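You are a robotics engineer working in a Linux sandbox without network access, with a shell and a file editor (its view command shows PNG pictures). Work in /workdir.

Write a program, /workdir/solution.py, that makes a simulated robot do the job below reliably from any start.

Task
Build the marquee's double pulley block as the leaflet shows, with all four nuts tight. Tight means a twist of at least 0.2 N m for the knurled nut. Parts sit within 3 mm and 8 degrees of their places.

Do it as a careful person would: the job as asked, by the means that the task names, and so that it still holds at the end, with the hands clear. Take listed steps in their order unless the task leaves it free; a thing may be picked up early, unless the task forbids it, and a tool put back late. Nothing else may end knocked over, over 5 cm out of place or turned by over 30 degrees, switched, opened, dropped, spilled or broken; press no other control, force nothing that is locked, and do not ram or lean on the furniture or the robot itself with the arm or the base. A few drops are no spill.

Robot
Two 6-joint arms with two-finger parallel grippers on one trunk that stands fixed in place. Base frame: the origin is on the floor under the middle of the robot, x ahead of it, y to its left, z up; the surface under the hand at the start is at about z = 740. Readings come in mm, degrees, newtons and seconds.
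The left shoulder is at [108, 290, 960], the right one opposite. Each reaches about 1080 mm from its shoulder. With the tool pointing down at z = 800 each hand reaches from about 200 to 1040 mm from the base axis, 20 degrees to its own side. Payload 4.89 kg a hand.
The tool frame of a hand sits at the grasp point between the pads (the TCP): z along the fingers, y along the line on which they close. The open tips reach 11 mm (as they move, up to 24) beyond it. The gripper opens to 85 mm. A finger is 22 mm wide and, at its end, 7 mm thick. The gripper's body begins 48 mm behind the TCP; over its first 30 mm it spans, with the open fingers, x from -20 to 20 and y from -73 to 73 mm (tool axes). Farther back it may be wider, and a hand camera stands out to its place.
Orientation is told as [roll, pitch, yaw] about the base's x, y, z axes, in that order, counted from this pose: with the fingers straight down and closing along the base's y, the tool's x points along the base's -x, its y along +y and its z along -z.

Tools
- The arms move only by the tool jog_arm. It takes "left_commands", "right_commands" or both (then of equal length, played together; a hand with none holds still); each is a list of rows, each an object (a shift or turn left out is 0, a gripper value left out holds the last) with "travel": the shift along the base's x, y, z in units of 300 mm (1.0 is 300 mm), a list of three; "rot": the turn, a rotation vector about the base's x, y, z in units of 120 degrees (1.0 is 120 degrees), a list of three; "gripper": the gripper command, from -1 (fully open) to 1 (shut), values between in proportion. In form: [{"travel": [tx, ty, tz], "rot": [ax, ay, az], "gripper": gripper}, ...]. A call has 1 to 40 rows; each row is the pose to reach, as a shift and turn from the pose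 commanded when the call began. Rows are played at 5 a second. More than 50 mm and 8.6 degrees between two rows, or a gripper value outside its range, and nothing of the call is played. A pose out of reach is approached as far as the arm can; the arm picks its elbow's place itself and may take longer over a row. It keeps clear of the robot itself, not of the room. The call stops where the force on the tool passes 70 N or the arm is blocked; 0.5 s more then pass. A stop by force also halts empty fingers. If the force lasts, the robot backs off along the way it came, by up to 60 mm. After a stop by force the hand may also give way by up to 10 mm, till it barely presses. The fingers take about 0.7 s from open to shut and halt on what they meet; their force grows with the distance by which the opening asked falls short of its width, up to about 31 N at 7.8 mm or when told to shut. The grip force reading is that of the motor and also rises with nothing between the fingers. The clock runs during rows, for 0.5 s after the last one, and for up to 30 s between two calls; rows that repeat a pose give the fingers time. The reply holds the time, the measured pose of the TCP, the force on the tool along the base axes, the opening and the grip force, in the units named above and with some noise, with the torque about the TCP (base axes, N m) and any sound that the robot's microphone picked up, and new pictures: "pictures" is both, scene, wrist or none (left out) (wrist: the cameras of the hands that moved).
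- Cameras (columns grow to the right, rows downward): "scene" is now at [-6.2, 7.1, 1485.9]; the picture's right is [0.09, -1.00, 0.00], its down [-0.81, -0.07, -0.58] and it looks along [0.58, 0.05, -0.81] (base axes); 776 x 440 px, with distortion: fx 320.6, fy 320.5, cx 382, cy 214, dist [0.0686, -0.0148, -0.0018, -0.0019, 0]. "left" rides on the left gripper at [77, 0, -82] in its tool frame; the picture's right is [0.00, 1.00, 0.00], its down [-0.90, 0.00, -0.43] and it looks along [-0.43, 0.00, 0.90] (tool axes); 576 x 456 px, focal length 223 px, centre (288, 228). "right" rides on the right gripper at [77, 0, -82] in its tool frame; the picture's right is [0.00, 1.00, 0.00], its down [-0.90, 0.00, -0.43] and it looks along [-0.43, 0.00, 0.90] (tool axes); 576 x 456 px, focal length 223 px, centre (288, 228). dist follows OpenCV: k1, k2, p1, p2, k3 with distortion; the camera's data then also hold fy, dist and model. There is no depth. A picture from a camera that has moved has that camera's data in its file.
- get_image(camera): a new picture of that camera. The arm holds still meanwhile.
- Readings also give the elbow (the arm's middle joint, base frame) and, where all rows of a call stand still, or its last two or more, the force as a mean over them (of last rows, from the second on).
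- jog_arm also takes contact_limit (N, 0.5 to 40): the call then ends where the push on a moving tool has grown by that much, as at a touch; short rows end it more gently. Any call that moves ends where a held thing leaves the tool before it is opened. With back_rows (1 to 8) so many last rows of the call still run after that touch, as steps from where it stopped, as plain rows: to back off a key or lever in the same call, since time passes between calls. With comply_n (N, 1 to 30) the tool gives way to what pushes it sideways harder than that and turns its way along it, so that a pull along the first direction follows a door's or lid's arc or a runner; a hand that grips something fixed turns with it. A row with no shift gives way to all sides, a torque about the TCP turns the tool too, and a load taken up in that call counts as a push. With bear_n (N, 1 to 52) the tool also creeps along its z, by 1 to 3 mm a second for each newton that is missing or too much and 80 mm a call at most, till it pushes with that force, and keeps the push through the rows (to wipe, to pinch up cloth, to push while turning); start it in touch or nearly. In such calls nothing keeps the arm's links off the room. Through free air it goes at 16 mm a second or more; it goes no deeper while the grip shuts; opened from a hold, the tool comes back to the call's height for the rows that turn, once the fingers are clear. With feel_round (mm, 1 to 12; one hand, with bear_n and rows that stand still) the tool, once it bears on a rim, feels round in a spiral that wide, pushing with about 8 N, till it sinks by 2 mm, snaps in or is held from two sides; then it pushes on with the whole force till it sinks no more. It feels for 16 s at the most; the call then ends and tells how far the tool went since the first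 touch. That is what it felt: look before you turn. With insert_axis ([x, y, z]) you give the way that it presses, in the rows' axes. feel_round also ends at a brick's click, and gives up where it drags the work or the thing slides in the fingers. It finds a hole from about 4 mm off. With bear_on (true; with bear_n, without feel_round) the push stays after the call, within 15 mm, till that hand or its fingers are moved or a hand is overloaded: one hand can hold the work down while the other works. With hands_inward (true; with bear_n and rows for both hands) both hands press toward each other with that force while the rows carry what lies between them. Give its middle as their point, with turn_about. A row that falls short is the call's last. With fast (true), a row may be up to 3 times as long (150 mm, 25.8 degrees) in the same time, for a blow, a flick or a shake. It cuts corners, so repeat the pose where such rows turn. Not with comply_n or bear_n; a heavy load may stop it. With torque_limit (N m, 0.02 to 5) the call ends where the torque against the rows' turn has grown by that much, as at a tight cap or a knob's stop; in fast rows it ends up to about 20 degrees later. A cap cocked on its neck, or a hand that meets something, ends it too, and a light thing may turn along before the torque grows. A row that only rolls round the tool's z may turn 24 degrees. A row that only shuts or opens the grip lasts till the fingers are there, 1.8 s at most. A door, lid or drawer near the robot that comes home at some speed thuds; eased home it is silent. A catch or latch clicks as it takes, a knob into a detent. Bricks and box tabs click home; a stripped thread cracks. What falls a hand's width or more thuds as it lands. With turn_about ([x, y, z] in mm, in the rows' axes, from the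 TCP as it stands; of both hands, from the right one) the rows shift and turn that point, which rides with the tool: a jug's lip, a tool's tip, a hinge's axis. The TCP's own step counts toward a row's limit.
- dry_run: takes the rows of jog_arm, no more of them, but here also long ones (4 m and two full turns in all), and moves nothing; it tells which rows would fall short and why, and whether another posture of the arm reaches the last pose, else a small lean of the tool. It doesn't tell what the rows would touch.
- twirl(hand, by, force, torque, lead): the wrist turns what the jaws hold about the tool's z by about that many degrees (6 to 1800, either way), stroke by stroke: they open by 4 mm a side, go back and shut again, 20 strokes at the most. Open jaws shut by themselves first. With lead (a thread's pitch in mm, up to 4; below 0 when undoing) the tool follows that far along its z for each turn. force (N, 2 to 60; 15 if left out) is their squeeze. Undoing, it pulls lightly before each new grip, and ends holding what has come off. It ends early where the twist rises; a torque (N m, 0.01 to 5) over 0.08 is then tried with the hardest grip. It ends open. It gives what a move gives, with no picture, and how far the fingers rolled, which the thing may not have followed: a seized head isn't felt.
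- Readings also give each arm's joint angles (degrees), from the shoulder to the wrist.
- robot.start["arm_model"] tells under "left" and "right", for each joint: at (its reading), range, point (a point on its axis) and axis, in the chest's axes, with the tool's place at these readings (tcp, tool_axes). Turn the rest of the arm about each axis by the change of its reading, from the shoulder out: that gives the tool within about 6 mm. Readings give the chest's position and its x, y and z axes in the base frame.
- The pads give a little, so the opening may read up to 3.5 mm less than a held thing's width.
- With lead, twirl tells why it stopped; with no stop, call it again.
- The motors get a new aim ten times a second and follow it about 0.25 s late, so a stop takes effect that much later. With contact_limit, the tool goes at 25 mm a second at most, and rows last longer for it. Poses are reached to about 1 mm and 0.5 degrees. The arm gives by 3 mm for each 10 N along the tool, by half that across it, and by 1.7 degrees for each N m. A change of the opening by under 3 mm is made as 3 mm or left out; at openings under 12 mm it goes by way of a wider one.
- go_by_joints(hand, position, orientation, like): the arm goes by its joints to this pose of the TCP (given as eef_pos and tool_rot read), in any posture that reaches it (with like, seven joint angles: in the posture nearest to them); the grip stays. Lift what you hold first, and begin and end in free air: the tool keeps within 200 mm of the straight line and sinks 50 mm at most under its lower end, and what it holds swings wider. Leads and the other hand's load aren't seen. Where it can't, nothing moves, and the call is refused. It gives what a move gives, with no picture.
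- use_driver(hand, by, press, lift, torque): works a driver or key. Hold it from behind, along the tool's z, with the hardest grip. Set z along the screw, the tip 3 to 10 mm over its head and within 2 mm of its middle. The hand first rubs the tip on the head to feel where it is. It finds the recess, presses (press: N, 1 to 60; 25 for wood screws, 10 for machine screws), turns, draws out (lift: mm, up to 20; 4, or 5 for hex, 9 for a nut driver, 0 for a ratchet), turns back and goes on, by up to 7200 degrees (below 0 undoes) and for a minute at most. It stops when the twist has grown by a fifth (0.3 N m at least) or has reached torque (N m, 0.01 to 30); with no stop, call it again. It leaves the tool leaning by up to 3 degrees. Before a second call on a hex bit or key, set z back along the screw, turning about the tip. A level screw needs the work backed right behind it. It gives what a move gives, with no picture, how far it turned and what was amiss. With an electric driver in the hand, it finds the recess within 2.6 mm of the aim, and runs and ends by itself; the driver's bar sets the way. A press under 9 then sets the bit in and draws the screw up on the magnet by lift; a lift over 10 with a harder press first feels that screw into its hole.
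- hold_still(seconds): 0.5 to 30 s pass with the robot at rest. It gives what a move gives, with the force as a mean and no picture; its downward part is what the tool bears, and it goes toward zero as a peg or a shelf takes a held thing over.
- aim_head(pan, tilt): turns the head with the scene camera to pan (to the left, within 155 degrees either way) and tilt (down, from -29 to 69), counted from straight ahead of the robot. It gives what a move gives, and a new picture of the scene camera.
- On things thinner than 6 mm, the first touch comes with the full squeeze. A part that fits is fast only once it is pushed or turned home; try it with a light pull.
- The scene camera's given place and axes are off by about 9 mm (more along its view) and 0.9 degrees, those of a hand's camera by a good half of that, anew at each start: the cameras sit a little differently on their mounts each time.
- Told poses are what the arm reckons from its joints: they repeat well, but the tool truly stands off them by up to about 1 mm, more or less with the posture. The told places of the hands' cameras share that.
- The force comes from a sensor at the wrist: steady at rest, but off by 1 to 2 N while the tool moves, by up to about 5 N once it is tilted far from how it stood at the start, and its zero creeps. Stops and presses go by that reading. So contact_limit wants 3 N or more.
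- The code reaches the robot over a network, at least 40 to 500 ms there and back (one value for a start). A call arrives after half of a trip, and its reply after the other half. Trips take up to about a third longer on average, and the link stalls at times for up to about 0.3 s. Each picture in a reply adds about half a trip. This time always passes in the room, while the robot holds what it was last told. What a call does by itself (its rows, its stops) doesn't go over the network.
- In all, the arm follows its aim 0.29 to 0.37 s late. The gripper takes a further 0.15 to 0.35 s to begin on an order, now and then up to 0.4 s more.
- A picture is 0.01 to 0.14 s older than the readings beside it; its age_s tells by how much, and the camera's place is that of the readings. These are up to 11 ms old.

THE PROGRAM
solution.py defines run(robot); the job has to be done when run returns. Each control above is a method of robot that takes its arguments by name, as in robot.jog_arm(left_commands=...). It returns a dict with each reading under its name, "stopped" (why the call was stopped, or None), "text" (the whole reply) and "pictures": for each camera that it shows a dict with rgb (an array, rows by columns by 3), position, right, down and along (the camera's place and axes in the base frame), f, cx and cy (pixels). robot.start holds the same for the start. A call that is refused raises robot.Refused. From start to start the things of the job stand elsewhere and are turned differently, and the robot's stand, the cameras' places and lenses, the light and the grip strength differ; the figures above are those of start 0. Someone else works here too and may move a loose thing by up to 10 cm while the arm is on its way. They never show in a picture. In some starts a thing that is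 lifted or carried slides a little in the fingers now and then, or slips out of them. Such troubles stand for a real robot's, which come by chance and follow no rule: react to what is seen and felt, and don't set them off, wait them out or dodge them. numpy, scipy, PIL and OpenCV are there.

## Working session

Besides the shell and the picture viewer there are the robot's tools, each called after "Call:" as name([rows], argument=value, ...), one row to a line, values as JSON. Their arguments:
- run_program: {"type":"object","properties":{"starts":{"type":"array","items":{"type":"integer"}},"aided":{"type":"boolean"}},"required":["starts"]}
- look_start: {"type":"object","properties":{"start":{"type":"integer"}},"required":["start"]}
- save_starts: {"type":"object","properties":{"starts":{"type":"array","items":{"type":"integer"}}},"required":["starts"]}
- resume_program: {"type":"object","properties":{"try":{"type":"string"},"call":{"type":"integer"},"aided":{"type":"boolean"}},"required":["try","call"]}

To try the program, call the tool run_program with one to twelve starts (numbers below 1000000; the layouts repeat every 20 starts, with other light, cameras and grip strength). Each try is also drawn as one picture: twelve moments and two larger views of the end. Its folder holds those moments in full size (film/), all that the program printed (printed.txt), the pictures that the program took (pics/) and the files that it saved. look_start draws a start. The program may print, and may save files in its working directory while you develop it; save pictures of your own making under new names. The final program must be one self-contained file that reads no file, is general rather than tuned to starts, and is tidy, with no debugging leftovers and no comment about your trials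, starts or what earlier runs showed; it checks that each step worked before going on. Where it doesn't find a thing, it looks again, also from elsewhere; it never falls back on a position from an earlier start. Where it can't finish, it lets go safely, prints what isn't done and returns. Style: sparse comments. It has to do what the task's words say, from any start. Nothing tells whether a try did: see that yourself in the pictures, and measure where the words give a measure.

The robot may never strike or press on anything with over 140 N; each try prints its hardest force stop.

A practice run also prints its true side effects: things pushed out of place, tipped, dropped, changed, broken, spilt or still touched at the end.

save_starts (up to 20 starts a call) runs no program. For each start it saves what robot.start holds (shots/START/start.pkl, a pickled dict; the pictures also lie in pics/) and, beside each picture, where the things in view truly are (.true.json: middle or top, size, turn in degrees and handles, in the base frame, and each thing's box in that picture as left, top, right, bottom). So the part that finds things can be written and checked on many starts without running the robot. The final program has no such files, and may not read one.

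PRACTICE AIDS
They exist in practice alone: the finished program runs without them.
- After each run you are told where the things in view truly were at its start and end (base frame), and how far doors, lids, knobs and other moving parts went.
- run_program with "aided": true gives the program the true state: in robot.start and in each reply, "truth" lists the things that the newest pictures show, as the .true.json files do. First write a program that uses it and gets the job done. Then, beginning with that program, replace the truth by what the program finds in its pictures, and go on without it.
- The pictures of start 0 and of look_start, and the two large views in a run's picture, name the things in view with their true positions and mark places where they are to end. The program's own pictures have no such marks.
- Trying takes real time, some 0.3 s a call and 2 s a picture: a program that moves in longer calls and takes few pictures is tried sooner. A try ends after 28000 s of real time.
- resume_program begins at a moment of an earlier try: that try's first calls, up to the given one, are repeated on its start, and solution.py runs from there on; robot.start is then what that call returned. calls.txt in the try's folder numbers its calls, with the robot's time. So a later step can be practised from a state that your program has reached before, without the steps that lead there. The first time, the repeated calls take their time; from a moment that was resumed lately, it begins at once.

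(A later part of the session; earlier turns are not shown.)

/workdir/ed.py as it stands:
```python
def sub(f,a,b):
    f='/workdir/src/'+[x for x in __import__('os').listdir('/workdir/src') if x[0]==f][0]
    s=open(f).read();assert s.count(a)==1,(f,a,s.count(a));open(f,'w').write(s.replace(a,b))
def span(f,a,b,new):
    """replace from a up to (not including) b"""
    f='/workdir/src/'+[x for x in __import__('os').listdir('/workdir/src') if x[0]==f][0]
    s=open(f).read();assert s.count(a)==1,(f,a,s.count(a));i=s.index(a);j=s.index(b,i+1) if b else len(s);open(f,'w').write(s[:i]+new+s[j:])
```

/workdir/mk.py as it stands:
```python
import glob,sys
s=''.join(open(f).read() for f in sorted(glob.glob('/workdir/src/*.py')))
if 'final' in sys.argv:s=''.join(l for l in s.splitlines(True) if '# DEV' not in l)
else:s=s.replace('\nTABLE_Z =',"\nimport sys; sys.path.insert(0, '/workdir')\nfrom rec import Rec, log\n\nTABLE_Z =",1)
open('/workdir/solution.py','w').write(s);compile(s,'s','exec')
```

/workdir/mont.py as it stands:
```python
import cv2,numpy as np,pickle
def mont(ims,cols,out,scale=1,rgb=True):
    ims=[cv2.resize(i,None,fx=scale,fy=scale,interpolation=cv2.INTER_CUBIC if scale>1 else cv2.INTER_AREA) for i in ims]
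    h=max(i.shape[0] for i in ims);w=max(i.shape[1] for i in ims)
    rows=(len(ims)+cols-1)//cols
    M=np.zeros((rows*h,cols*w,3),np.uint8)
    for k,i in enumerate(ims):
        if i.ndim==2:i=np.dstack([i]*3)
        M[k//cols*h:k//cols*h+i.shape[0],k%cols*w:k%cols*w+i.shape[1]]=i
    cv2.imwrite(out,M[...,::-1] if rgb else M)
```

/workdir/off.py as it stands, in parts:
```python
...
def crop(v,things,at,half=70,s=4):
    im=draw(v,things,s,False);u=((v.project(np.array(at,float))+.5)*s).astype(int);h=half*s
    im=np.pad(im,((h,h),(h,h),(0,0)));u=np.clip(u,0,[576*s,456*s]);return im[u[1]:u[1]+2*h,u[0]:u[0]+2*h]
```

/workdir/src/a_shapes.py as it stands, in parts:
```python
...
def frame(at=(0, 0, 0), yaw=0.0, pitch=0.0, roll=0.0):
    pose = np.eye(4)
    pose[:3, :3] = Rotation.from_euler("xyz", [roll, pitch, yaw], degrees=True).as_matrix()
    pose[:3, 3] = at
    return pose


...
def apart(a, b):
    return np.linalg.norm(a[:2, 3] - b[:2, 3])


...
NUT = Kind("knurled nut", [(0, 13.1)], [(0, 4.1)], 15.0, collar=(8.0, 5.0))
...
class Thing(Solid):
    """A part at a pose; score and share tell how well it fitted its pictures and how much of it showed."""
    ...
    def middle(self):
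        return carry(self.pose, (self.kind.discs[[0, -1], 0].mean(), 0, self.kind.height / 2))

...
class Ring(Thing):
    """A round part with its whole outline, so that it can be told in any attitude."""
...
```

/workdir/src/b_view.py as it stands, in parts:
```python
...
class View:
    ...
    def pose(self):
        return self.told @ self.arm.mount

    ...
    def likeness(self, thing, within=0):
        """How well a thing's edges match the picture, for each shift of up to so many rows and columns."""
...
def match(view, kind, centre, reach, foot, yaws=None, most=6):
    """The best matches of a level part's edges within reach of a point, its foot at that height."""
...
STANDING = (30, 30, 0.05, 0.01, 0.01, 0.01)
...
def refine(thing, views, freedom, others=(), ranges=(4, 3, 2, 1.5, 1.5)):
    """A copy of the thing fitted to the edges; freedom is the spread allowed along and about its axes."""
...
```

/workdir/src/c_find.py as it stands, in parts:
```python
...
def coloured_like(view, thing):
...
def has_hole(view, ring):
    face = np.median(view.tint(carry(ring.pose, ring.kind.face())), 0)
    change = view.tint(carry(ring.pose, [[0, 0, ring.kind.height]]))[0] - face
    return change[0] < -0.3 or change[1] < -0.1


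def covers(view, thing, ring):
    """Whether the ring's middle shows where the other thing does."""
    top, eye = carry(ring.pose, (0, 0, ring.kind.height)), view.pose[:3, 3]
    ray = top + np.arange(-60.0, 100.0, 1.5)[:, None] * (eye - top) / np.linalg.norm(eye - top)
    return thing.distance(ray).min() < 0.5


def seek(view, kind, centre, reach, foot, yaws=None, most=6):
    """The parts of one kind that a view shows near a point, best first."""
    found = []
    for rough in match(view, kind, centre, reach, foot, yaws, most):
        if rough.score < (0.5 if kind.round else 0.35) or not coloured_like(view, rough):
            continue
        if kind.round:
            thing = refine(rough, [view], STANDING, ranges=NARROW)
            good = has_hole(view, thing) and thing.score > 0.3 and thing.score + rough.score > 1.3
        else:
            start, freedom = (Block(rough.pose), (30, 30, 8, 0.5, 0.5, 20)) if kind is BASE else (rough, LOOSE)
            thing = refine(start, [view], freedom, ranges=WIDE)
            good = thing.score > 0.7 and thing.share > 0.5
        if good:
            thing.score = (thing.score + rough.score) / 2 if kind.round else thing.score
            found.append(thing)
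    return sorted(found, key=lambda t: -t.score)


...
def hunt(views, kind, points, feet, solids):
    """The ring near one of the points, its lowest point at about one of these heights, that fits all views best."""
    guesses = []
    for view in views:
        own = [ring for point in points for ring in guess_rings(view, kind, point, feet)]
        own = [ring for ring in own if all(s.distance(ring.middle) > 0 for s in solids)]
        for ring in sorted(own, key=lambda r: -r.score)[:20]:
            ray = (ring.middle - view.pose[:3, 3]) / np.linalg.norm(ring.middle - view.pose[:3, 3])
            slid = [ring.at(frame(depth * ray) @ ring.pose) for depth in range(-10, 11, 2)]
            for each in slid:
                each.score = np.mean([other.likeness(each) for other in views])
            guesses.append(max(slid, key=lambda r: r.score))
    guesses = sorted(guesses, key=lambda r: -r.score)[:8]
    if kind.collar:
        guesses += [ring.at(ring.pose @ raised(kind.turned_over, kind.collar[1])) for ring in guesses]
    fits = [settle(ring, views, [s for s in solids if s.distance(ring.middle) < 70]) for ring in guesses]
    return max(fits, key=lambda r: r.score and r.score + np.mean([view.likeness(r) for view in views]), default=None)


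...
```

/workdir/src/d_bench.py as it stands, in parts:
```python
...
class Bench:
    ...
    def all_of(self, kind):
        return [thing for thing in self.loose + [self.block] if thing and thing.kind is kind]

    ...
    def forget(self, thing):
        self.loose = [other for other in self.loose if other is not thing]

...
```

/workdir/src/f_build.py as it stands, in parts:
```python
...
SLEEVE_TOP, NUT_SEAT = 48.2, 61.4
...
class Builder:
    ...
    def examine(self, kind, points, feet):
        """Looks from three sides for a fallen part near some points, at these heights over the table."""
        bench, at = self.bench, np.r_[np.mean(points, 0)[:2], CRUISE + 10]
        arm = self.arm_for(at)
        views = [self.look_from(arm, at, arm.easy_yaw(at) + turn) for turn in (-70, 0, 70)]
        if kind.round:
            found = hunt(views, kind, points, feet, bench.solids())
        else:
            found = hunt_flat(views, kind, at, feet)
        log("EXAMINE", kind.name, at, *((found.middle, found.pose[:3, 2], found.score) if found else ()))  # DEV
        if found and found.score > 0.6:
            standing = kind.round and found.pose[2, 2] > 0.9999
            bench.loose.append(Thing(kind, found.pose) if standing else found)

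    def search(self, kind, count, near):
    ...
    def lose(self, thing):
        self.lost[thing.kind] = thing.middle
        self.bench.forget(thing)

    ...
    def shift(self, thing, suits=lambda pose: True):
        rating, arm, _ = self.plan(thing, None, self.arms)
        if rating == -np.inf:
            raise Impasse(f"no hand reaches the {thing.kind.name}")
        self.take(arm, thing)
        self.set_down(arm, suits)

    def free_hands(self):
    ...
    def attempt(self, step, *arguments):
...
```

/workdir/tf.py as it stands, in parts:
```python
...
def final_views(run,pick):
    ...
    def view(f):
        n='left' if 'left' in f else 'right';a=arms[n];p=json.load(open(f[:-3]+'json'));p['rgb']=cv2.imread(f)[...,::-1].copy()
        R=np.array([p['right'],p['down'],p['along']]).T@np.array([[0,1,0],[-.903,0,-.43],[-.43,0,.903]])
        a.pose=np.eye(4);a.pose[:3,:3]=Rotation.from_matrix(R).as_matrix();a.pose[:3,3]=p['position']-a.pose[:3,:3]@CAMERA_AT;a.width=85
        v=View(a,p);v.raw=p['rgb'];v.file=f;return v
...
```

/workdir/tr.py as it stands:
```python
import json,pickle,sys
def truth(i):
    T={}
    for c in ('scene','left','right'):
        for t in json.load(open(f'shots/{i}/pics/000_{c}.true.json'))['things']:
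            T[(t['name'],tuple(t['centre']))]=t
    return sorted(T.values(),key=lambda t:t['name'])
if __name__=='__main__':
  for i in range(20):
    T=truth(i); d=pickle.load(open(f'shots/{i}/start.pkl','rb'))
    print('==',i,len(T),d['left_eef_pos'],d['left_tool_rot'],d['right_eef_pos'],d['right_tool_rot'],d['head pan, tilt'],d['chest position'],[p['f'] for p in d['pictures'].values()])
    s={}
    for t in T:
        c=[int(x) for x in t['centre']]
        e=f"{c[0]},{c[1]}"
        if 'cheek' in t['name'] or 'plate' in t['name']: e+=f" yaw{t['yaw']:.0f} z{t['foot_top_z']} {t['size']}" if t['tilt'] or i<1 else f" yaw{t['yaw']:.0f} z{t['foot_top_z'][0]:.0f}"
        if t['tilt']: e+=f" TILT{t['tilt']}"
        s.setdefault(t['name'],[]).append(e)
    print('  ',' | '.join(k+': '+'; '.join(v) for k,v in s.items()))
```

```bash
cd /workdir && cat off.py rec.py; ls runs | tail -30; nproc; cat lg st.py
```

```text
import glob,pickle,sys
def log(*a):print(*[round(float(x),2) if isinstance(x,float) else x for x in a])
exec(''.join(open(f).read() for f in sorted(glob.glob('/workdir/src/*.py'))))
from tr import truth
from mont import mont
np.set_printoptions(suppress=True,precision=2,linewidth=200)
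KINDS={k.name:k for k in RINGS+(BASE,CHEEK,PLATE)}
class FA:
    def __init__(s,name):s.name=name;s.mount=np.eye(4);s.table=740.;s.held=None
def mkview(arm,r):
    n=arm.name;a=r[n+'_tool_rot'];arm.pose=frame(r[n+'_eef_pos'],a[2],a[1],a[0])@DOWN;arm.width=r[n+'_grip_width']
    v=View(arm,r['pictures'][n]);v.raw=r['pictures'][n]['rgb'];return v
def oldview(arm,f):
    d=pickle.load(open(f,'rb'));arm.pose=frame(d['p']);arm.pose[:3,:3]=d['R'];arm.width=d['w']
    v=View(arm,d['r']['pictures'][arm.name]);v.raw=d['r']['pictures'][arm.name]['rgb'];return v
def true_things(st):
    out=[]
    for t in truth(st%20):
        k=KINDS[t['name']];M=frame((*t['centre'][:2],756 if k is PLATE else 740),t['yaw'])
        if not k.round:M=M@frame((-5 if k is PLATE else -26,0,0))
        out.append(Thing(k,M))
    return out
def draw(v,things,s=2,label=True):
    im=cv2.resize(v.raw,None,fx=s,fy=s,interpolation=cv2.INTER_CUBIC)
    for t in things:
        u=(v.project(carry(t.pose,t.edges(carry(inverse(t.pose),v.pose[:3,3]))[:,:3]))+.5)*s-.5
        for p in u.round().astype(int):
            if 0<=p[0]<im.shape[1] and 0<=p[1]<im.shape[0]:im[p[1],p[0]]=(0,255,255)
        if label:cv2.putText(im,f'{t.kind.name[:6]} {t.score:.2f}',tuple(int(a) for a in np.clip(u[0],-999,9999)),0,.4,(255,255,0))
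    return im
import json,os
def load_calls(d):
    f=open(d+'/calls.pkl','rb');out=[]
    while True:
        try:out.append(pickle.load(f))
        except EOFError:return out
def mkbench(st):
    b=Bench();T=lambda t:(Ring if KINDS[t[0]].round and tilt_of(t[1])>2 else Thing)(KINDS[t[0]],t[1])
    b.loose=[T(t) for t in st['loose']]
    if st['block']:b.block=Block(st['block'][0]);b.block.parts=[T(t) for t in st['block'][1]]
    if st['rack'] is not None:b.rack=Boxes(st['rack'],REST)
    if st['leaflet']:b.leaflet=Leaflet(*st['leaflet'])
    b.floor.bare=np.unpackbits(st['bare'])[:b.floor.bare.size].reshape(b.floor.bare.shape)>0
    return b
def run_views(d,only=None):return dict(iter_views(d,only))
def iter_views(d,only=None):
    """views of a try by call number"""
    if not os.path.isdir(d):d=glob.glob('/workdir/runs/'+d.replace('_','_start'))[0]
    files=[f for f in sorted(glob.glob(d+'/pics/*.png'),key=lambda f:int(os.path.basename(f).split('_')[0])) if not os.path.basename(f).startswith('000')]
    V={};last=None
    calls=load_calls(d)
    files=files[len(files)-sum(c[1]=='get_image' for c in calls):]
    for n,name,kw,r in calls:
        if name=='get_image':
            f=files.pop(0)
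            if kw['camera']=='scene' or last is None or only and n not in only:continue
            p=json.load(open(f[:-3]+'json'));p['rgb']=cv2.imread(f)[...,::-1].copy()
            a=FA(kw['camera']);st=r['state'];a.mount,a.table,h=st['arms'][a.name];a.held=h and Thing(KINDS[h[0]],h[1])
            v=mkview(a,dict(last,pictures={kw['camera']:p}));v.bench=mkbench(st);yield n,v
        elif 'left_eef_pos' in r:last=r
def crop(v,things,at,half=70,s=4):
    im=draw(v,things,s,False);u=((v.project(np.array(at,float))+.5)*s).astype(int);h=half*s
    im=np.pad(im,((h,h),(h,h),(0,0)));u=np.clip(u,0,[576*s,456*s]);return im[u[1]:u[1]+2*h,u[0]:u[0]+2*h]
# dev only: logs every call of the robot
import pickle,time,numpy as np,cv2
LOG=open('log.txt','a',buffering=1)
np.set_printoptions(suppress=True,precision=2,linewidth=200)
def log(*a):print(*[round(float(x),2) if isinstance(x,(float,np.floating)) else x for x in a],file=LOG)
def dump(b):
    n=b.bench;T=lambda t:t and (t.kind.name,t.pose)
    return dict(lost={k.name:v for k,v in b.lost.items()},arms={a.name:(a.mount,a.table,T(a.held)) for a in b.arms},loose=[T(t) for t in n.loose],block=n.block and (n.block.pose,[T(p) for p in n.block.parts]),rack=n.rack and n.rack.pose,leaflet=n.leaflet and (n.leaflet.pose,n.leaflet.half_width),bare=np.packbits(n.floor.bare))
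class Rec:
    def __init__(s,robot,n=0):
        s._r=robot;s.start=robot.start;s.Refused=robot.Refused;s.n=n;s.t0=time.time();s.f=open('calls.pkl','wb');s.b=None
    def watch(s,b,G):
        import json
        s.b=b;s.G=G;s.cfg=cfg=json.load(open('/workdir/cfg.json'))
        if 'steps' in cfg:del G['STEPS'][cfg['steps']:]
        if 'hook' in cfg:exec(open('/workdir/'+cfg['hook']).read(),dict(G,builder=b,cfg=cfg))
        if 'try' not in cfg:return
        f=open('/workdir/runs/'+cfg['try']+'/calls.pkl','rb')
        while True:
            c=pickle.load(f)
            if c[0]>cfg['call'] and 'state' in c[3]:break
        st=c[3]['state'];s.n=cfg['call'];K={k.name:k for k in G.values() if isinstance(k,G['Kind'])};b=s.b.bench
        T=lambda t:t and G['Ring' if K[t[0]].round and G['tilt_of'](t[1])>2 else 'Thing'](K[t[0]],t[1])
        b.loose=[T(t) for t in st['loose']];b.block=G['Block'](st['block'][0]);b.block.parts=[T(t) for t in st['block'][1]]
        b.rack=G['Boxes'](st['rack'],G['REST']);b.leaflet=G['Leaflet'](*st['leaflet']);b.floor.bare=np.unpackbits(st['bare'])[:b.floor.bare.size].reshape(b.floor.bare.shape)>0
        for a in s.b.arms:a.mount,a.table,h=st['arms'][a.name];a.held=T(h);a.held_width=a.width
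        s.b.lost={K[k]:v for k,v in st.get('lost',{}).items()}
        pickle.dump((s.n,'start',{},{k:v for k,v in s.start.items() if k!='pictures'}),s.f)
        s.b.take_stock=lambda:exec(cfg.get('do',''),dict(G,builder=s.b))
    def check(s,arm):pass
    def after(s,G):
        if 'after' in s.cfg:exec(open('/workdir/'+s.cfg['after']).read(),dict(G,builder=s.b))
    def stock(s):
        n=s.b.bench
        log('STOCK',{k:sum(t.kind.name==k for t in n.loose) for k in sorted({t.kind.name for t in n.loose})},'leaflet',n.leaflet and (n.leaflet.pose[:2,3],n.leaflet.pose[1,0].round(2),round(n.leaflet.half_width)))
        im=np.dstack([n.floor.white*120,n.floor.bare*120,n.floor.bare*0]).astype(np.uint8)
        for t in n.solids():
            for h in(3,18):im[t.distance(n.floor.grid+(0,0,h))<0,2]=255
        cv2.imwrite('floor.png',im[::-1,::-1])
    def __getattr__(s,name):
        def call(**kw):
            s.n+=1
            try:r=getattr(s._r,name)(**kw)
            except s.Refused as e:log(f'  #{s.n} REFUSED',name,e);raise
            d={k:v for k,v in r.items() if k!='pictures'}
            if name=='get_image' and s.b:d['state']=dump(s.b)
            pickle.dump((s.n,name,kw,d),s.f);s.f.flush()
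            if name=='get_image':log(f'  #{s.n} pic',kw['camera'],*[(t['name'][:7],t['centre'],t['yaw']) for t in r.get('truth',[]) if t['name'][:4] in('knur','bolt') and t['centre'][2]>770]);return r
            if name=='dry_run':log(f'  #{s.n} dry',r['text']);return r
            h='left' if 'left_commands' in kw or kw.get('hand')=='left' else 'right'
            rows=kw.get(h+'_commands');o={k[:4]:v for k,v in kw.items() if 'commands' not in k and k!='hand'}
            extra=[l for l in r['text'].split('\n') if not l.startswith(('time','left_','right_','left joints','right joints','chest','head','truth','stopped'))]
            c=lambda v:','.join(f'{x:g}' for x in np.round(v,2))
            log(f"  #{s.n} {r.get('time'):.0f}s/{time.time()-s.t0:.0f} {name[:3]} {h[0]}",len(rows) if rows else '',c(np.round(np.array(rows[-1].get('travel',[0,0,0]))*300,1)) if rows else '',o or '','->',c(r[h+'_eef_pos']),c(r[h+'_tool_rot']),'F',c(r.get(h+'_mean force',r[h+'_contact_force'])),'M',c(r[h+'_moment']),'w',r[h+'_grip_width'],round(r[h+'_gripper_force']),(r['stopped'] or '').replace('the force on the tool changed by as much as was asked','CONTACT').split('; the commanded')[0],extra or '')
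            return r
        return call
023_start35
024_start40
024_start43
024_start46
024_start48
024_start49
024_start51
024_start52
024_start53
025_start114
025_start115
025_start116
025_start117
025_start118
025_start119
025_start120
025_start121
026_start119
027_start119
028_start114
028_start118
028_start119
029_start122
029_start123
029_start124
029_start125
029_start126
029_start127
029_start128
029_start129
2
#!/bin/bash
# lg run from to : compact log
sed "s/ (.bolted.*//; s/ (.knurled.*//; s/{'[^}]*} //; s/jog //; s/array//g; s/np.float64//g; s/np.int64//g; s/  */ /g; s/stopped in row/STOP/; s/(left hand)//; s/(right hand)//" /workdir/runs/${1/_/_start}/log.txt | awk -v a=${2:-0} -v b=${3:-99999} '/^ #/{n=substr($1,2)+0} n>=a&&n<=b' | cut -c1-${4:-170}
# per run: in-hand shifts, seat errors, probes, troubles
import glob,re,sys,numpy as np
for r in sorted(glob.glob('runs/'+sys.argv[1]+'_*')):
    L=open(r+'/log.txt').read().split('\n');out=[];k=0;seat=[];pr=[];tr=[];n=0;t=''
    for l in L:
        if l.startswith('  #'):
            n=l.split()[0];t=l.split()[1] if 's/' in l.split()[1] else t
        if l.startswith('====='):k=0;
        if l.startswith('held'):
            k+=1
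            if k==2:
                v=np.array(re.findall(r'\[([^\]]*)\]',l)[1].split(),float);out.append(round(float(np.linalg.norm(v[:3])),1))
        if l.startswith('SEAT'):seat.append(round(float(l.split()[-1]),1))
        if l.startswith('PROBE'):pr.append(round(float(l.split(']')[1].split()[0])))
        if l.startswith('TROUBLE'):tr.append(n+l[7:70])
    print(r[5:],n,t,'shift',max(out+[0]),'seat',max(seat+[0]),''.join('X' if p>3.5 else '.' for p in pr),*['\n   '+x for x in tr[:8]])
```

```bash
cd /workdir && cat > tf2.py <<'E'
from tf import *
import sys
def test(v,t):
    a=refine(Ring(NUT,t.pose@NUT.turned_over),[v],STANDING);b=refine(Ring(NUT,t.pose),[v],STANDING)
    return a.score,b.score
for run in sys.argv[1:]:
    V=final_views(run,(lambda fs:fs[-40:]) if run=='029_start127' else lambda fs:fs[:14]+fs[14:100:5])
    S=[]
    for v in V:
        eye=v.pose[:3,3];reach=1.15*(eye[2]-740);c=eye[:2]+.6*reach*v.pose[:2,2]
        for t in seek(v,NUT,c,reach,v.arm.table,most=14):S.append((*t.pose[:2,3],*test(v,t)))
    S=np.array(S)
    if run=='029_start127':print(S[np.argsort(S[:,0])].T)
    else:print(run,len(S),'flipped fit',np.percentile(S[:,2],[0,50,90,98,100]),'upright fit',np.percentile(S[:,3],[0,2,10,50,100]),'diff',np.percentile(S[:,2]-S[:,3],[50,90,100]))
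E
python tf2.py 029_start127 025_start114 025_start115 025_start116 025_start117 025_start118 & python tf2.py 029_start122 029_start123 029_start124 029_start125 029_start126 029_start128 029_start129; wait
```

```text
[[352.2  352.28 352.35 352.36 352.38 352.39 352.41 352.41 352.42 352.42 352.47 352.5  352.53 352.54 352.54 352.54 352.55 352.56 352.59 352.6  352.61 352.62 352.65 352.7  352.72 352.73 352.73 352.74
  352.77 352.79 352.8  352.8  352.83 352.88 352.89 352.9  352.99 353.   477.09 478.28 478.55 478.76 478.85 478.89 478.9  478.94 479.01 479.01 479.04 479.06 479.09 479.1  479.16 479.22 479.22 479.36
  479.37 479.38 479.51 479.52 479.71 479.82 479.85 479.92 479.95 480.01 480.18 480.51 480.55 480.65 480.68 480.74 480.88]
 [ 48.41  48.03  48.18  48.38  48.29  48.24  48.3   48.48  48.26  48.45  48.3   48.    48.29  48.63  48.37  47.92  48.28  48.09  48.32  48.29  48.04  48.32  47.97  48.47  48.41  47.77  47.86  48.16
   48.44  48.38  48.49  48.38  48.58  48.09  47.91  48.27  48.24  47.98  33.92  33.39  33.19  32.98  33.39  32.96  30.97  32.92  30.81  33.    32.03  31.95  33.41  32.58  30.69  31.78  33.05  32.68
   30.95  30.41  32.11  32.21  32.02  31.19  31.41  32.56  32.26  32.13  32.11  34.    33.47  33.89  33.72  33.51  32.86]
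 [  0.35   0.16   0.33   0.31   0.36   0.22   0.19   0.34   0.19   0.42   0.21   0.39   0.21   0.34   0.37   0.42   0.35   0.16   0.36   0.33   0.41   0.35   0.37   0.32   0.27   0.37   0.39   0.35
    0.3    0.35   0.29   0.42   0.29   0.37   0.41   0.35   0.48   0.35   0.53   0.75   0.75   0.79   0.74   0.76   0.69   0.77   0.7    0.65   0.69   0.78   0.72   0.75   0.72   0.65   0.73   0.75
    0.7    0.71   0.75   0.61   0.75   0.75   0.76   0.72   0.69   0.75   0.74   0.82   0.75   0.66   0.84   0.78   0.8 ]
 [  0.82   0.7    0.82   0.8    0.83   0.74   0.79   0.83   0.77   0.85   0.72   0.88   0.82   0.77   0.82   0.75   0.82   0.8    0.83   0.82   0.71   0.78   0.73   0.8    0.77   0.75   0.77   0.75
    0.8    0.83   0.77   0.82   0.82   0.77   0.77   0.73   0.8    0.73   0.63   0.68   0.7    0.6    0.65   0.67   0.72   0.67   0.68   0.62   0.85   0.73   0.6    0.68   0.67   0.8    0.68   0.67
    0.67   0.7    0.85   0.92   0.72   0.65   0.7    0.55   0.88   0.68   0.65   0.73   0.55   0.62   0.78   0.6    0.62]]
025_start114 58 flipped fit [0.2  0.39 0.54 0.59 0.62] upright fit [0.62 0.67 0.75 0.87 1.  ] diff [-0.46 -0.36 -0.25]
025_start115 47 flipped fit [0.21 0.38 0.48 0.51 0.52] upright fit [0.63 0.69 0.77 0.87 1.  ] diff [-0.51 -0.4  -0.32]
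025_start116 36 flipped fit [0.21 0.36 0.47 0.55 0.55] upright fit [0.73 0.74 0.77 0.85 1.  ] diff [-0.49 -0.39 -0.35]
025_start117 25 flipped fit [0.22 0.37 0.54 0.57 0.58] upright fit [0.7  0.71 0.75 0.83 0.99] diff [-0.42 -0.35 -0.3 ]
025_start118 29 flipped fit [0.24 0.37 0.57 0.68 0.7 ] upright fit [0.62 0.69 0.77 0.88 1.  ] diff [-0.47 -0.3  -0.25]
029_start122 50 flipped fit [0.21 0.39 0.49 0.51 0.53] upright fit [0.7  0.71 0.73 0.81 0.96] diff [-0.42 -0.36 -0.27]
029_start123 48 flipped fit [0.22 0.4  0.51 0.57 0.61] upright fit [0.73 0.73 0.77 0.83 1.  ] diff [-0.43 -0.35 -0.28]
029_start124 41 flipped fit [0.26 0.38 0.53 0.63 0.63] upright fit [0.68 0.7  0.78 0.87 1.  ] diff [-0.44 -0.37 -0.24]
029_start125 28 flipped fit [0.16 0.42 0.56 0.61 0.61] upright fit [0.68 0.69 0.77 0.87 1.  ] diff [-0.46 -0.34 -0.29]
029_start126 32 flipped fit [0.25 0.42 0.52 0.61 0.68] upright fit [0.57 0.59 0.63 0.8  1.  ] diff [-0.39 -0.22  0.08]
029_start128 46 flipped fit [0.21 0.4  0.52 0.68 0.73] upright fit [0.72 0.75 0.78 0.88 0.99] diff [-0.46 -0.35 -0.22]
029_start129 34 flipped fit [0.26 0.4  0.48 0.51 0.52] upright fit [0.62 0.73 0.81 0.91 1.  ] diff [-0.49 -0.38 -0.22]
```

```bash
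cd /workdir && python - <<'E'
from ed import *
sub('c','''def covers(view''','''def on_its_head(thing, views):
    """For a part that seems to stand on its collar: its fit upside down, if it stands so instead."""
    if not thing.kind.collar:
        return None
    upright, flipped = (refine(Ring(thing.kind, thing.pose @ turn), views, STANDING)
                        for turn in (np.eye(4), thing.kind.turned_over))
    return flipped if flipped.score > max(0.55, upright.score - 0.15) else None


def covers(view''')
sub('c','''            good = has_hole(view, thing) and thing.score > 0.3 and thing.score + rough.score > 1.3
''','''            good = (has_hole(view, thing) and thing.score > 0.3 and thing.score + rough.score > 1.3
                    and not on_its_head(thing, [view]))
''')
sub('c','''    return max(fits, key=lambda r: r.score and r.score + np.mean([view.likeness(r) for view in views]), default=None)
''','''    best = max(fits, key=lambda r: r.score and r.score + np.mean([view.likeness(r) for view in views]), default=None)
    return best and best.score and best.pose[2, 2] > 0.9999 and on_its_head(best, views) or best
''')
E
cat > tf3.py <<'E'
from tf import *
V=final_views('029_start126',lambda fs:fs[:14]+fs[14:100:5])
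ims=[]
for v in V:
    eye=v.pose[:3,3];reach=1.15*(eye[2]-740);c=eye[:2]+.6*reach*v.pose[:2,2]
    for t in match(v,NUT,c,reach,v.arm.table,most=14):
        if t.score>.5 and coloured_like(v,t) and has_hole(v,t):
            f=on_its_head(t,[v])
            if f:print(v.file,t.pose[:3,3],t.score,f.score);ims.append(crop(v,[f],t.middle,40))
if ims:cv2.imwrite('/tmp/a.png',np.hstack(ims[:5])[...,::-1])
E
python tf3.py; python tf.py | head -12
```

```text
/workdir/runs/029_start126/pics/259_right.png [804.41 -29.   739.85] 0.6257336 0.6666666666666666
/workdir/runs/029_start126/pics/259_right.png [806.01 -67.4  739.85] 0.56289977 0.6346153846153846
[481.04  31.82 747.14] [ 0. -0. -1.] 0.8 0.71 1.11
   other way [481.25  31.84 743.98] [-0.1   0.02  1.  ] 0.0 0.91
[350.46  48.07 746.51] [0.24 0.02 0.97] 0.82 0.93 2.21
   other way [351.25  48.12 749.51] [-0.25 -0.05 -0.97] 0.45 0.51
[480.74  31.87 747.14] [ 0. -0. -1.] 0.79 0.71 1.12
   other way [481.55  31.61 743.71] [-0.13  0.09  0.99] 0.0 0.91
[352.29  48.27 747.14] [0. 0. 1.] 0.81 0.93 2.26
   other way [351.94  48.17 750.35] [-0.23 -0.06 -0.97] 0.43 0.51
[480.67  32.11 747.14] [ 0.  0. -1.] 0.81 0.69 1.13
   other way [480.51  31.86 747.14] [0. 0. 1.] 0.69 0.84
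[351.69  48.1  747.14] [0. 0. 1.] 0.84 0.89 2.17
   other way [351.61  48.06 750.56] [-0.22 -0.05 -0.97] 0.44 0.52
```

```bash
cd /workdir && python - <<'E'
from ed import *
sub('c','''    best = max(fits, key=lambda r: r.score and r.score + np.mean([view.likeness(r) for view in views]), default=None)
    return best and best.score and best.pose[2, 2] > 0.9999 and on_its_head(best, views) or best
''','''    return max(fits, key=lambda r: r.score and r.score + np.mean([view.likeness(r) for view in views]), default=None)
''')
sub('f','''            standing = kind.round and found.pose[2, 2] > 0.9999
            bench.loose.append(Thing(kind, found.pose) if standing else found)
''','''            if kind.round and found.pose[2, 2] > 0.9999:
                found = on_its_head(found, views) or Thing(kind, found.pose)
            bench.loose.append(found)
''')
E
cat > hook_flip.py <<'E'
def build():
    b=builder;bench=b.bench
    b.attempt(b.take_stock)
    def truth(tag):
        for a in b.arms:
            if apart(a.pose,a.home)>15:
                r=b.robot.get_image(camera=a.name)
                log('TRUTH',tag,[{k:v for k,v in t.items() if k not in('box','name','size')} for t in r.get('truth',[]) if 'nut' in t['name']])
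    nut=min(bench.all_of(NUT),key=lambda t:np.linalg.norm(t.middle[:2]-(500,0)))
    bench.forget(nut);ring=Ring(NUT,nut.pose@NUT.turned_over);bench.loose.append(ring)
    b.find_again=lambda *a:None
    upd=bench.update;bench.update=lambda v:None
    b.shift(ring);truth('side')
    b.shift(bench.loose[-1]);truth('head')
    del b.find_again;del bench.update
    b.lose(bench.loose[-1])
    log('===== now recover')
    sd=b.set_down
    def set_down(*a):
        r=sd(*a);log('LAID',r.middle,r.pose[:3,2]);truth('laid');return r
    b.set_down=set_down
    b.attempt(b.choose,NUT,bench.block.pose@frame((0,0,NUT_SEAT)))
    log('nuts',[(type(t).__name__,t.middle) for t in bench.all_of(NUT)])
builder.build=build
E
echo '{"hook":"hook_flip.py"}' > cfg.json; python mk.py
```

```text
(no output)
```

Call:
run_program(starts=[7,2,13], aided=true)

```text
start 7: the program ran to its end; ended at 266 s after 100 calls; force stops 0; side effects: none; picture: runs/030_start7/film.png
truly, at the start (base frame, mm): bolted cheek middle [572.0, 91.0, 779.0], turned -27.0 degrees; axle sleeve middle [751.0, 92.0, 758.0], turned 63.0 degrees; axle sleeve middle [446.0, 191.0, 758.0], turned -154.0 degrees; large sheave middle [566.0, 315.0, 748.0], turned 38.0 degrees; small sheave middle [515.0, 405.0, 748.0], turned 19.0 degrees; spacer middle [399.0, 158.0, 748.0], turned 101.0 degrees; spacer middle [688.0, 232.0, 748.0], turned 112.0 degrees; large sheave middle [426.0, 283.0, 748.0], turned -38.0 degrees; small sheave middle [479.0, -109.0, 748.0], turned 76.0 degrees; spacer middle [639.0, 247.0, 748.0], turned -175.0 degrees; spacer middle [434.0, 112.0, 748.0], turned -34.0 degrees; eye plate middle [695.0, -182.0, 758.0], turned -78.0 degrees; drilled cheek middle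 [363.0, -326.0, 746.0], turned 130.0 degrees; knurled nut middle [362.0, -391.0, 747.0], turned 31.0 degrees; knurled nut middle [484.0, -206.0, 747.0], turned 46.0 degrees; knurled nut middle [353.0, 48.0, 747.0], turned -23.0 degrees
truly, at the end (base frame, mm): bolted cheek middle [572.0, 91.0, 779.0], turned -27.0 degrees; axle sleeve middle [751.0, 92.0, 758.0], turned 63.0 degrees; axle sleeve middle [446.0, 191.0, 758.0], turned -154.0 degrees; large sheave middle [566.0, 315.0, 748.0], turned 38.0 degrees; small sheave middle [515.0, 405.0, 748.0], turned 19.0 degrees; spacer middle [399.0, 158.0, 748.0], turned 101.0 degrees; spacer middle [688.0, 232.0, 748.0], turned 112.0 degrees; large sheave middle [426.0, 283.0, 748.0], turned -38.0 degrees; small sheave middle [479.0, -109.0, 748.0], turned 76.0 degrees; spacer middle [639.0, 247.0, 748.0], turned -175.0 degrees; spacer middle [434.0, 112.0, 748.0], turned -34.0 degrees; eye plate middle [695.0, -182.0, 758.0], turned -78.0 degrees; drilled cheek middle [363.0, -326.0, 746.0], turned 130.0 degrees; knurled nut middle [362.0, -391.0, 747.0], turned 31.0 degrees; knurled nut middle [484.0, -206.0, 747.0], turned 46.0 degrees; knurled nut middle [370.0, 48.0, 747.0], turned -19.0 degrees
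Not done: axle sleeve on bolt 2.
Not done: axle sleeve on bolt 3.
Not done: large sheave on bolt 2.
Not done: small sheave on bolt 3.
Not done: spacer on bolt 1.
Not done: spacer on bolt 4.
Not done: eye plate on bolt 2.
Not done: large sheave on bolt 2.
Not done: small sheave on bolt 3.
Not done: spacer on bolt 1.
Not done: spacer on bolt 4.
Not done: drilled cheek on bolt 2.
Not done: knurled nut on bolt 2.
Not done: knurled nut on bolt 3.
Not done: knurled nut on bolt 1.
Not done: knurled nut on bolt 4.
Not done: tightening the nut on bolt 1.
Not done: tightening the nut on bolt 2.
Not done: tightening the nut on bolt 3.
Not done: tightening the nut on bolt 4.

start 2: the program ran to its end; ended at 244 s after 99 calls; force stops 0; side effects: none; picture: runs/030_start2/film.png
truly, at the start (base frame, mm): bolted cheek middle [521.0, 107.0, 779.0], turned 130.0 degrees; axle sleeve middle [301.0, -151.0, 758.0], turned 129.0 degrees; axle sleeve middle [244.0, -51.0, 758.0], turned -37.0 degrees; large sheave middle [275.0, 72.0, 748.0], turned -163.0 degrees; small sheave middle [608.0, 286.0, 748.0], turned 100.0 degrees; spacer middle [439.0, 336.0, 748.0], turned -9.0 degrees; spacer middle [373.0, 288.0, 748.0], turned 41.0 degrees; large sheave middle [263.0, 198.0, 748.0], turned 134.0 degrees; small sheave middle [366.0, -1.0, 748.0], turned 136.0 degrees; spacer middle [353.0, 215.0, 748.0], turned 48.0 degrees; spacer middle [348.0, -167.0, 748.0], turned -42.0 degrees; eye plate middle [548.0, -339.0, 758.0], turned -92.0 degrees; drilled cheek middle [600.0, -190.0, 746.0], turned 113.0 degrees; knurled nut middle [302.0, -20.0, 747.0], turned 50.0 degrees; knurled nut middle [390.0, -113.0, 747.0], turned 15.0 degrees; knurled nut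 middle [430.0, -56.0, 747.0], turned -26.0 degrees
truly, at the end (base frame, mm): bolted cheek middle [521.0, 107.0, 779.0], turned 130.0 degrees; axle sleeve middle [301.0, -151.0, 758.0], turned 129.0 degrees; axle sleeve middle [244.0, -51.0, 758.0], turned -37.0 degrees; large sheave middle [275.0, 72.0, 748.0], turned -163.0 degrees; small sheave middle [608.0, 286.0, 748.0], turned 100.0 degrees; spacer middle [439.0, 336.0, 748.0], turned -9.0 degrees; spacer middle [373.0, 288.0, 748.0], turned 41.0 degrees; large sheave middle [263.0, 198.0, 748.0], turned 134.0 degrees; small sheave middle [366.0, -1.0, 748.0], turned 136.0 degrees; spacer middle [353.0, 215.0, 748.0], turned 48.0 degrees; spacer middle [348.0, -167.0, 748.0], turned -42.0 degrees; eye plate middle [548.0, -339.0, 758.0], turned -92.0 degrees; drilled cheek middle [600.0, -190.0, 746.0], turned 113.0 degrees; knurled nut middle [302.0, -20.0, 747.0], turned 50.0 degrees; knurled nut middle [390.0, -113.0, 747.0], turned 15.0 degrees; knurled nut middle [433.0, -47.0, 747.0], turned -35.0 degrees
Not done: axle sleeve on bolt 2.
Not done: axle sleeve on bolt 3.
Not done: large sheave on bolt 2.
Not done: small sheave on bolt 3.
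Not done: spacer on bolt 1.
Not done: spacer on bolt 4.
Not done: eye plate on bolt 2.
Not done: large sheave on bolt 2.
Not done: small sheave on bolt 3.
Not done: spacer on bolt 1.
Not done: spacer on bolt 4.
Not done: drilled cheek on bolt 2.
Not done: knurled nut on bolt 2.
Not done: knurled nut on bolt 3.
Not done: knurled nut on bolt 1.
Not done: knurled nut on bolt 4.
Not done: tightening the nut on bolt 1.
Not done: tightening the nut on bolt 2.
Not done: tightening the nut on bolt 3.
Not done: tightening the nut on bolt 4.

start 13: the program crashed; ended at 114 s after 40 calls; force stops 0; side effects: none; picture: runs/030_start13/film.png
truly, at the start (base frame, mm): bolted cheek middle [558.0, 282.0, 779.0], turned 104.0 degrees; axle sleeve middle [469.0, 452.0, 758.0], turned -83.0 degrees; axle sleeve middle [760.0, 325.0, 758.0], turned 141.0 degrees; large sheave middle [681.0, 318.0, 748.0], turned -75.0 degrees; small sheave middle [512.0, 109.0, 748.0], turned -141.0 degrees; spacer middle [394.0, 250.0, 748.0], turned 75.0 degrees; spacer middle [399.0, 132.0, 748.0], turned 27.0 degrees; large sheave middle [456.0, 245.0, 748.0], turned 100.0 degrees; small sheave middle [675.0, 212.0, 748.0], turned -70.0 degrees; spacer middle [575.0, 16.0, 748.0], turned 69.0 degrees; spacer middle [582.0, 124.0, 748.0], turned 161.0 degrees; eye plate middle [584.0, -217.0, 758.0], turned -75.0 degrees; drilled cheek middle [702.0, 48.0, 746.0], turned -90.0 degrees; knurled nut middle [369.0, -99.0, 747.0], turned 67.0 degrees; knurled nut middle [462.0, -33.0, 747.0], turned -6.0 degrees; knurled nut middle [367.0, -44.0, 747.0], turned 84.0 degrees
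truly, at the end (base frame, mm): bolted cheek middle [558.0, 282.0, 779.0], turned 104.0 degrees; axle sleeve middle [469.0, 452.0, 758.0], turned -83.0 degrees; axle sleeve middle [760.0, 325.0, 758.0], turned 141.0 degrees; large sheave middle [681.0, 318.0, 748.0], turned -75.0 degrees; small sheave middle [512.0, 109.0, 748.0], turned -141.0 degrees; spacer middle [394.0, 250.0, 748.0], turned 75.0 degrees; spacer middle [399.0, 132.0, 748.0], turned 27.0 degrees; large sheave middle [456.0, 245.0, 748.0], turned 100.0 degrees; small sheave middle [675.0, 212.0, 748.0], turned -70.0 degrees; spacer middle [575.0, 16.0, 748.0], turned 69.0 degrees; spacer middle [582.0, 124.0, 748.0], turned 161.0 degrees; eye plate middle [584.0, -217.0, 758.0], turned -75.0 degrees; drilled cheek middle [702.0, 48.0, 746.0], turned -90.0 degrees; knurled nut middle [369.0, -99.0, 747.0], turned 67.0 degrees; knurled nut middle [525.0, 23.0, 747.0], turned -81.0 degrees; knurled nut middle [367.0, -44.0, 747.0], turned 84.0 degrees
Traceback (most recent call last):
  File "solution.py", line 1630, in run
    task()
    ~~~~^^
  File "<string>", line 13, in build
  File "solution.py", line 1305, in shift
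    self.set_down(arm, suits)
    ~~~~~~~~~~~~~^^^^^^^^^^^^
  File "solution.py", line 1285, in set_down
    arm.go(raised(tool, 30), stride=20)
    ~~~~~~^^^^^^^^^^^^^^^^^^^^^^^^^^^^^
  File "solution.py", line 913, in go
    self.jog(steps, width, **options)
    ~~~~~~~~^^^^^^^^^^^^^^^^^^^^^^^^^
  File "solution.py", line 895, in jog
    raise Trouble(f"the {self.held.kind.name} left the fingers")
<run_path>.Trouble: the knurled nut left the fingers
```

```bash
cd /workdir && for s in 7 2; do ./lg 030_$s 0 999 330| grep -v '^ #' | grep -v '^CAL\|^STOCK'; echo; done; ./lg 030_13 30 45 200
```

```text
TRUTH side [{'centre': [362.0, -391.0, 747.0], 'yaw': 31.0, 'tilt': 0, 'foot_top_z': [740.0, 755.0]}, {'centre': [484.0, -206.0, 747.0], 'yaw': 46.0, 'tilt': 0, 'foot_top_z': [740.0, 755.0]}, {'centre': [369.0, 48.0, 753.0], 'yaw': 50.0, 'tilt': 90, 'foot_top_z': [737.0, 769.0]}]
TRUTH head [{'centre': [362.0, -391.0, 747.0], 'yaw': 31.0, 'tilt': 0, 'foot_top_z': [740.0, 755.0]}, {'centre': [484.0, -206.0, 747.0], 'yaw': 46.0, 'tilt': 0, 'foot_top_z': [740.0, 755.0]}, {'centre': [370.0, 48.0, 747.0], 'yaw': 154.0, 'tilt': 180, 'foot_top_z': [740.0, 755.0]}]
===== now recover
EXAMINE knurled nut [371.32 46.44 880. ] [371.08 46.94 747.38] [ 0. 0. -1.] 0.86
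plans [(11.1, 'left', ([371.08, 46.94, 754.88]))]
found knurled nut [371.08 46.94 754.88 -18.78 179.02 0. ] 0.73 1.0
LAID [368. 48. 753.1] [ 0.79 -0.62 0. ]
TRUTH laid [{'centre': [362.0, -391.0, 747.0], 'yaw': 31.0, 'tilt': 0, 'foot_top_z': [740.0, 755.0]}, {'centre': [484.0, -206.0, 747.0], 'yaw': 46.0, 'tilt': 0, 'foot_top_z': [740.0, 755.0]}, {'centre': [368.0, 48.0, 753.0], 'yaw': -128.0, 'tilt': 90, 'foot_top_z': [737.0, 768.0]}]
plans [(9.8, 'right', ([362.09, 52.62, 753.1 ]))]
found knurled nut [362.09 52.62 753.1 29.74 86.39 -29.74] 1.04 1.0
LAID [368. 48. 747.5] [ 0. -0. 1.]
TRUTH laid [{'centre': [362.0, -391.0, 747.0], 'yaw': 31.0, 'tilt': 0, 'foot_top_z': [740.0, 755.0]}, {'centre': [484.0, -206.0, 747.0], 'yaw': 46.0, 'tilt': 0, 'foot_top_z': [740.0, 755.0]}, {'centre': [370.0, 48.0, 747.0], 'yaw': -19.0, 'tilt': 0, 'foot_top_z': [740.0, 755.0]}]
plans [(11.2, 'right', ([ 541.65, -356.97, 739.88])), (11.2, 'right', ([ 484.44, -208.66, 739.88])), (8.7, 'right', ([ 361.29, -394.51, 739.88])), (11.2, 'right', ([368., 48., 740.]))]
nuts [('Thing', ([ 541.65, -356.97, 747.38])), ('Thing', ([ 484.44, -208.66, 747.38])), ('Thing', ([ 361.29, -394.51, 747.38])), ('Thing', ([368. , 48. , 747.5]))]

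TRUTH side [{'centre': [302.0, -20.0, 747.0], 'yaw': 50.0, 'tilt': 0, 'foot_top_z': [740.0, 755.0]}, {'centre': [390.0, -113.0, 747.0], 'yaw': 15.0, 'tilt': 0, 'foot_top_z': [740.0, 755.0]}, {'centre': [431.0, -48.0, 753.0], 'yaw': 50.0, 'tilt': 90, 'foot_top_z': [737.0, 768.0]}]
TRUTH head [{'centre': [302.0, -20.0, 747.0], 'yaw': 50.0, 'tilt': 0, 'foot_top_z': [740.0, 755.0]}, {'centre': [390.0, -113.0, 747.0], 'yaw': 15.0, 'tilt': 0, 'foot_top_z': [740.0, 755.0]}, {'centre': [432.0, -48.0, 747.0], 'yaw': 128.0, 'tilt': 180, 'foot_top_z': [740.0, 755.0]}]
===== now recover
EXAMINE knurled nut [432.43 -47.83 880. ] [432.99 -48.01 747.64] [ 0. 0. -1.] 0.75
plans [(11.1, 'left', ([432.99, -48.01, 755.14]))]
found knurled nut [432.99 -48.01 755.14 -12. 179.6 0. ] 0.81 1.0
LAID [432. -48. 753.1] [ 0.74 -0.68 0. ]
TRUTH laid [{'centre': [302.0, -20.0, 747.0], 'yaw': 50.0, 'tilt': 0, 'foot_top_z': [740.0, 755.0]}, {'centre': [390.0, -113.0, 747.0], 'yaw': 15.0, 'tilt': 0, 'foot_top_z': [740.0, 755.0]}, {'centre': [431.0, -48.0, 753.0], 'yaw': 47.0, 'tilt': 90, 'foot_top_z': [737.0, 768.0]}]
plans [(7.0, 'right', ([426.48, -42.93, 753.1 ]))]
found knurled nut [426.48 -42.93 753.1 33.3 85.46 -33.3 ] 0.72 1.0
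LAID [432. -48. 747.5] [ 0. -0. 1.]
TRUTH laid [{'centre': [302.0, -20.0, 747.0], 'yaw': 50.0, 'tilt': 0, 'foot_top_z': [740.0, 755.0]}, {'centre': [390.0, -113.0, 747.0], 'yaw': 15.0, 'tilt': 0, 'foot_top_z': [740.0, 755.0]}, {'centre': [433.0, -47.0, 747.0], 'yaw': -35.0, 'tilt': 0, 'foot_top_z': [740.0, 755.0]}]
plans [(11.1, 'left', ([ 389.45, -113.19, 740.14])), (11.1, 'left', ([ 357.59, -220.31, 740.14])), (11.1, 'right', ([301.72, -19.7 , 740.14])), (11.1, 'left', ([432., -48., 740.]))]
nuts [('Thing', ([ 389.45, -113.19, 747.64])), ('Thing', ([ 357.59, -220.31, 747.64])), ('Thing', ([301.72, -19.7 , 747.64])), ('Thing', ([432. , -48. , 747.5]))]

 #30 pic left
CAL left [-5.26 -1.56 -4.53 0.09 -0.5 -0.61] 739.64 14
 #31 91s/121 l 14 -160.1,376.8,120.1 -> 399.7,519.8,1020.3 0.1,-0.2,-0.1 F -0.97,0.37,0.1 M 0.04,-0.12,-0.01 w 85.2 0 
 #32 94s/125 r 14 61.6,488.8,-149.9 -> 461.7,-30.8,870.3 0,0,30 F 0.6,0.95,-0.12 M -0.01,0.07,0 w 85.2 0 
 #33 pic right
 #34 98s/129 r 13 29.7,17.1,-92.3 -> 491.2,-13.8,777.5 -0.1,54.9,30 F -0.84,-0.44,0.46 M 0.1,-0.15,0.02 w 36.4 0 
 #35 101s/131 r 7 -17,-9.9,-13.7 -> 474.6,-23.7,764.2 -0.1,54.8,30 F -0.57,-0.57,0.7 M 0.13,-0.05,-0.05 w 36.4 0 
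 #36 103s/133 r 3 0,0,0 -> 474.9,-24.5,764 -0.1,54.8,30 F -0.58,-0.35,0.98 M 0.11,-0.1,0.01 w 25.6 39 
 #37 108s/139 r 20 0,0,87.2 -> 474.3,-24.2,851.3 0.3,55.2,30.3 F -1.28,-0.16,-0.01 M 0.06,-0.08,0 w 25.6 39 
 #38 112s/146 r 15 -25,-16.4,18.8 -> 449.3,-40.3,870.3 0,-35.1,30.2 F -0.25,0.74,1.04 M -0.14,-0.07,-0.07 w 25.6 39 
 #39 pic right
 #40 114s/150 r 6 0,-0,-72.1 -> 449.3,-40.2,797.9 0,-35.1,30.2 F 0.3,0.65,1.21 M -0.14,0.05,0 w 0.0 32 STOP 6 : the held thing left the tool 
```

View /workdir/runs/030_start7/film.png

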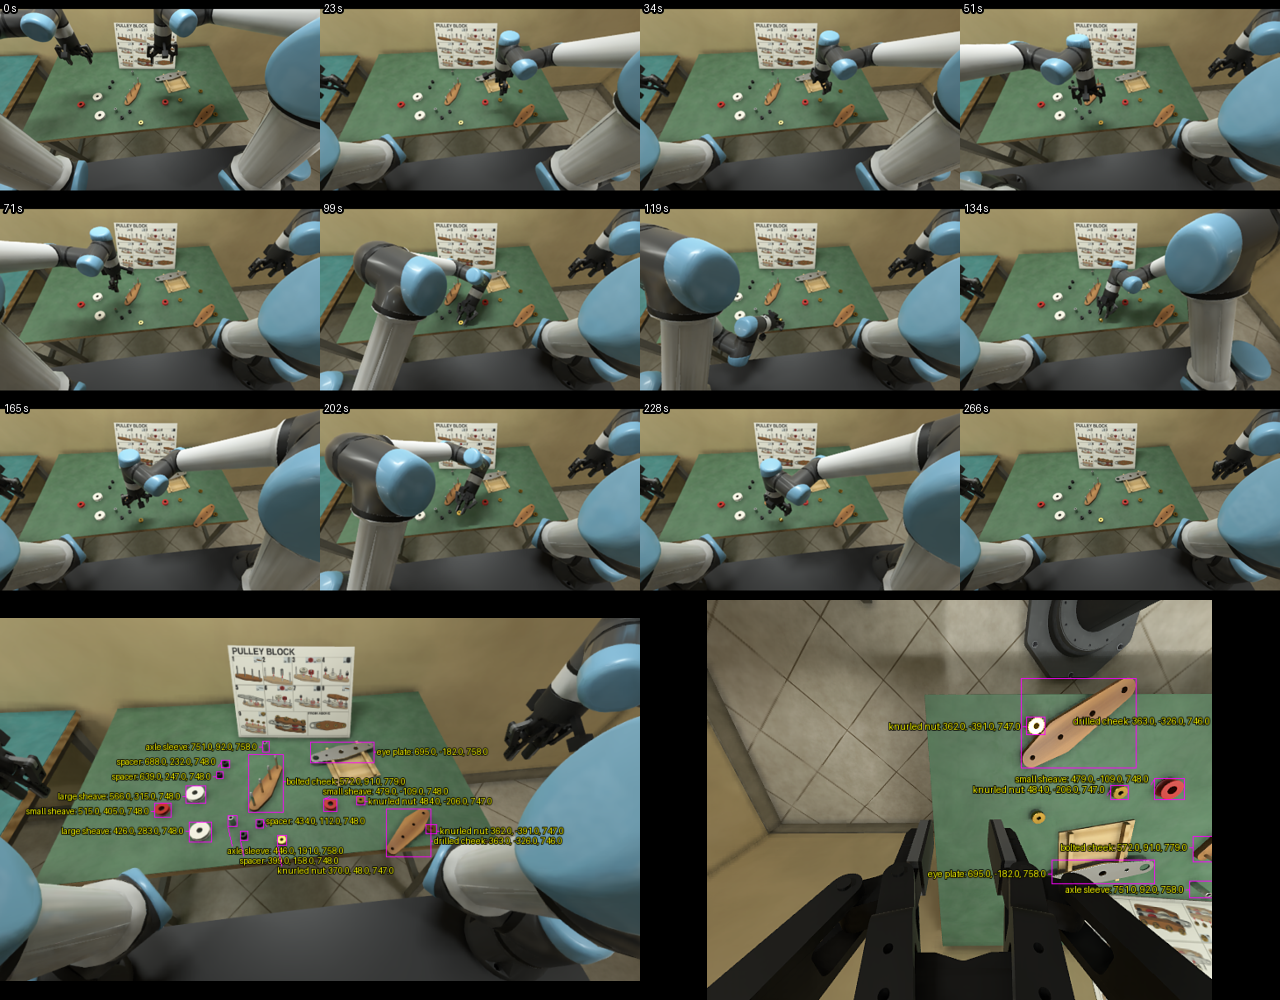

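```bash
cd /workdir && cat > hook_flip.py <<'E'
def build():
    b=builder;bench=b.bench
    b.attempt(b.take_stock)
    def truth(tag):
        for a in b.arms:
            if apart(a.pose,a.home)>15:
                r=b.robot.get_image(camera=a.name)
                log('TRUTH',tag,[(t['centre'],t['tilt']) for t in r.get('truth',[]) if 'nut' in t['name']])
    b.find_again=lambda *a:None
    upd=bench.update;bench.update=lambda v:None
    nuts=sorted(bench.all_of(NUT),key=lambda t:np.linalg.norm(t.middle[:2]-(500,0)))
    for nut in (nuts[0],nuts[-1]):
        bench.forget(nut);ring=Ring(NUT,nut.pose@NUT.turned_over);bench.loose.append(ring)
        try:b.shift(ring);truth('side')
        except Trouble as t:log('hook trouble',t);b.free_hands()
    del b.find_again;del bench.update
    for t in [t for t in bench.loose if isinstance(t,Ring)]:b.lose(t)
    log('===== now recover')
    sd=b.set_down
    def set_down(*a):
        r=sd(*a);log('LAID',r.middle,r.pose[:3,2]);truth('laid');return r
    b.set_down=set_down
    b.attempt(b.choose,NUT,bench.block.pose@frame((0,0,NUT_SEAT)))
    log('nuts',[(type(t).__name__,t.middle) for t in bench.all_of(NUT)])
builder.build=build
builder.report=lambda:None
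E
python mk.py
```

```text
(no output)
```

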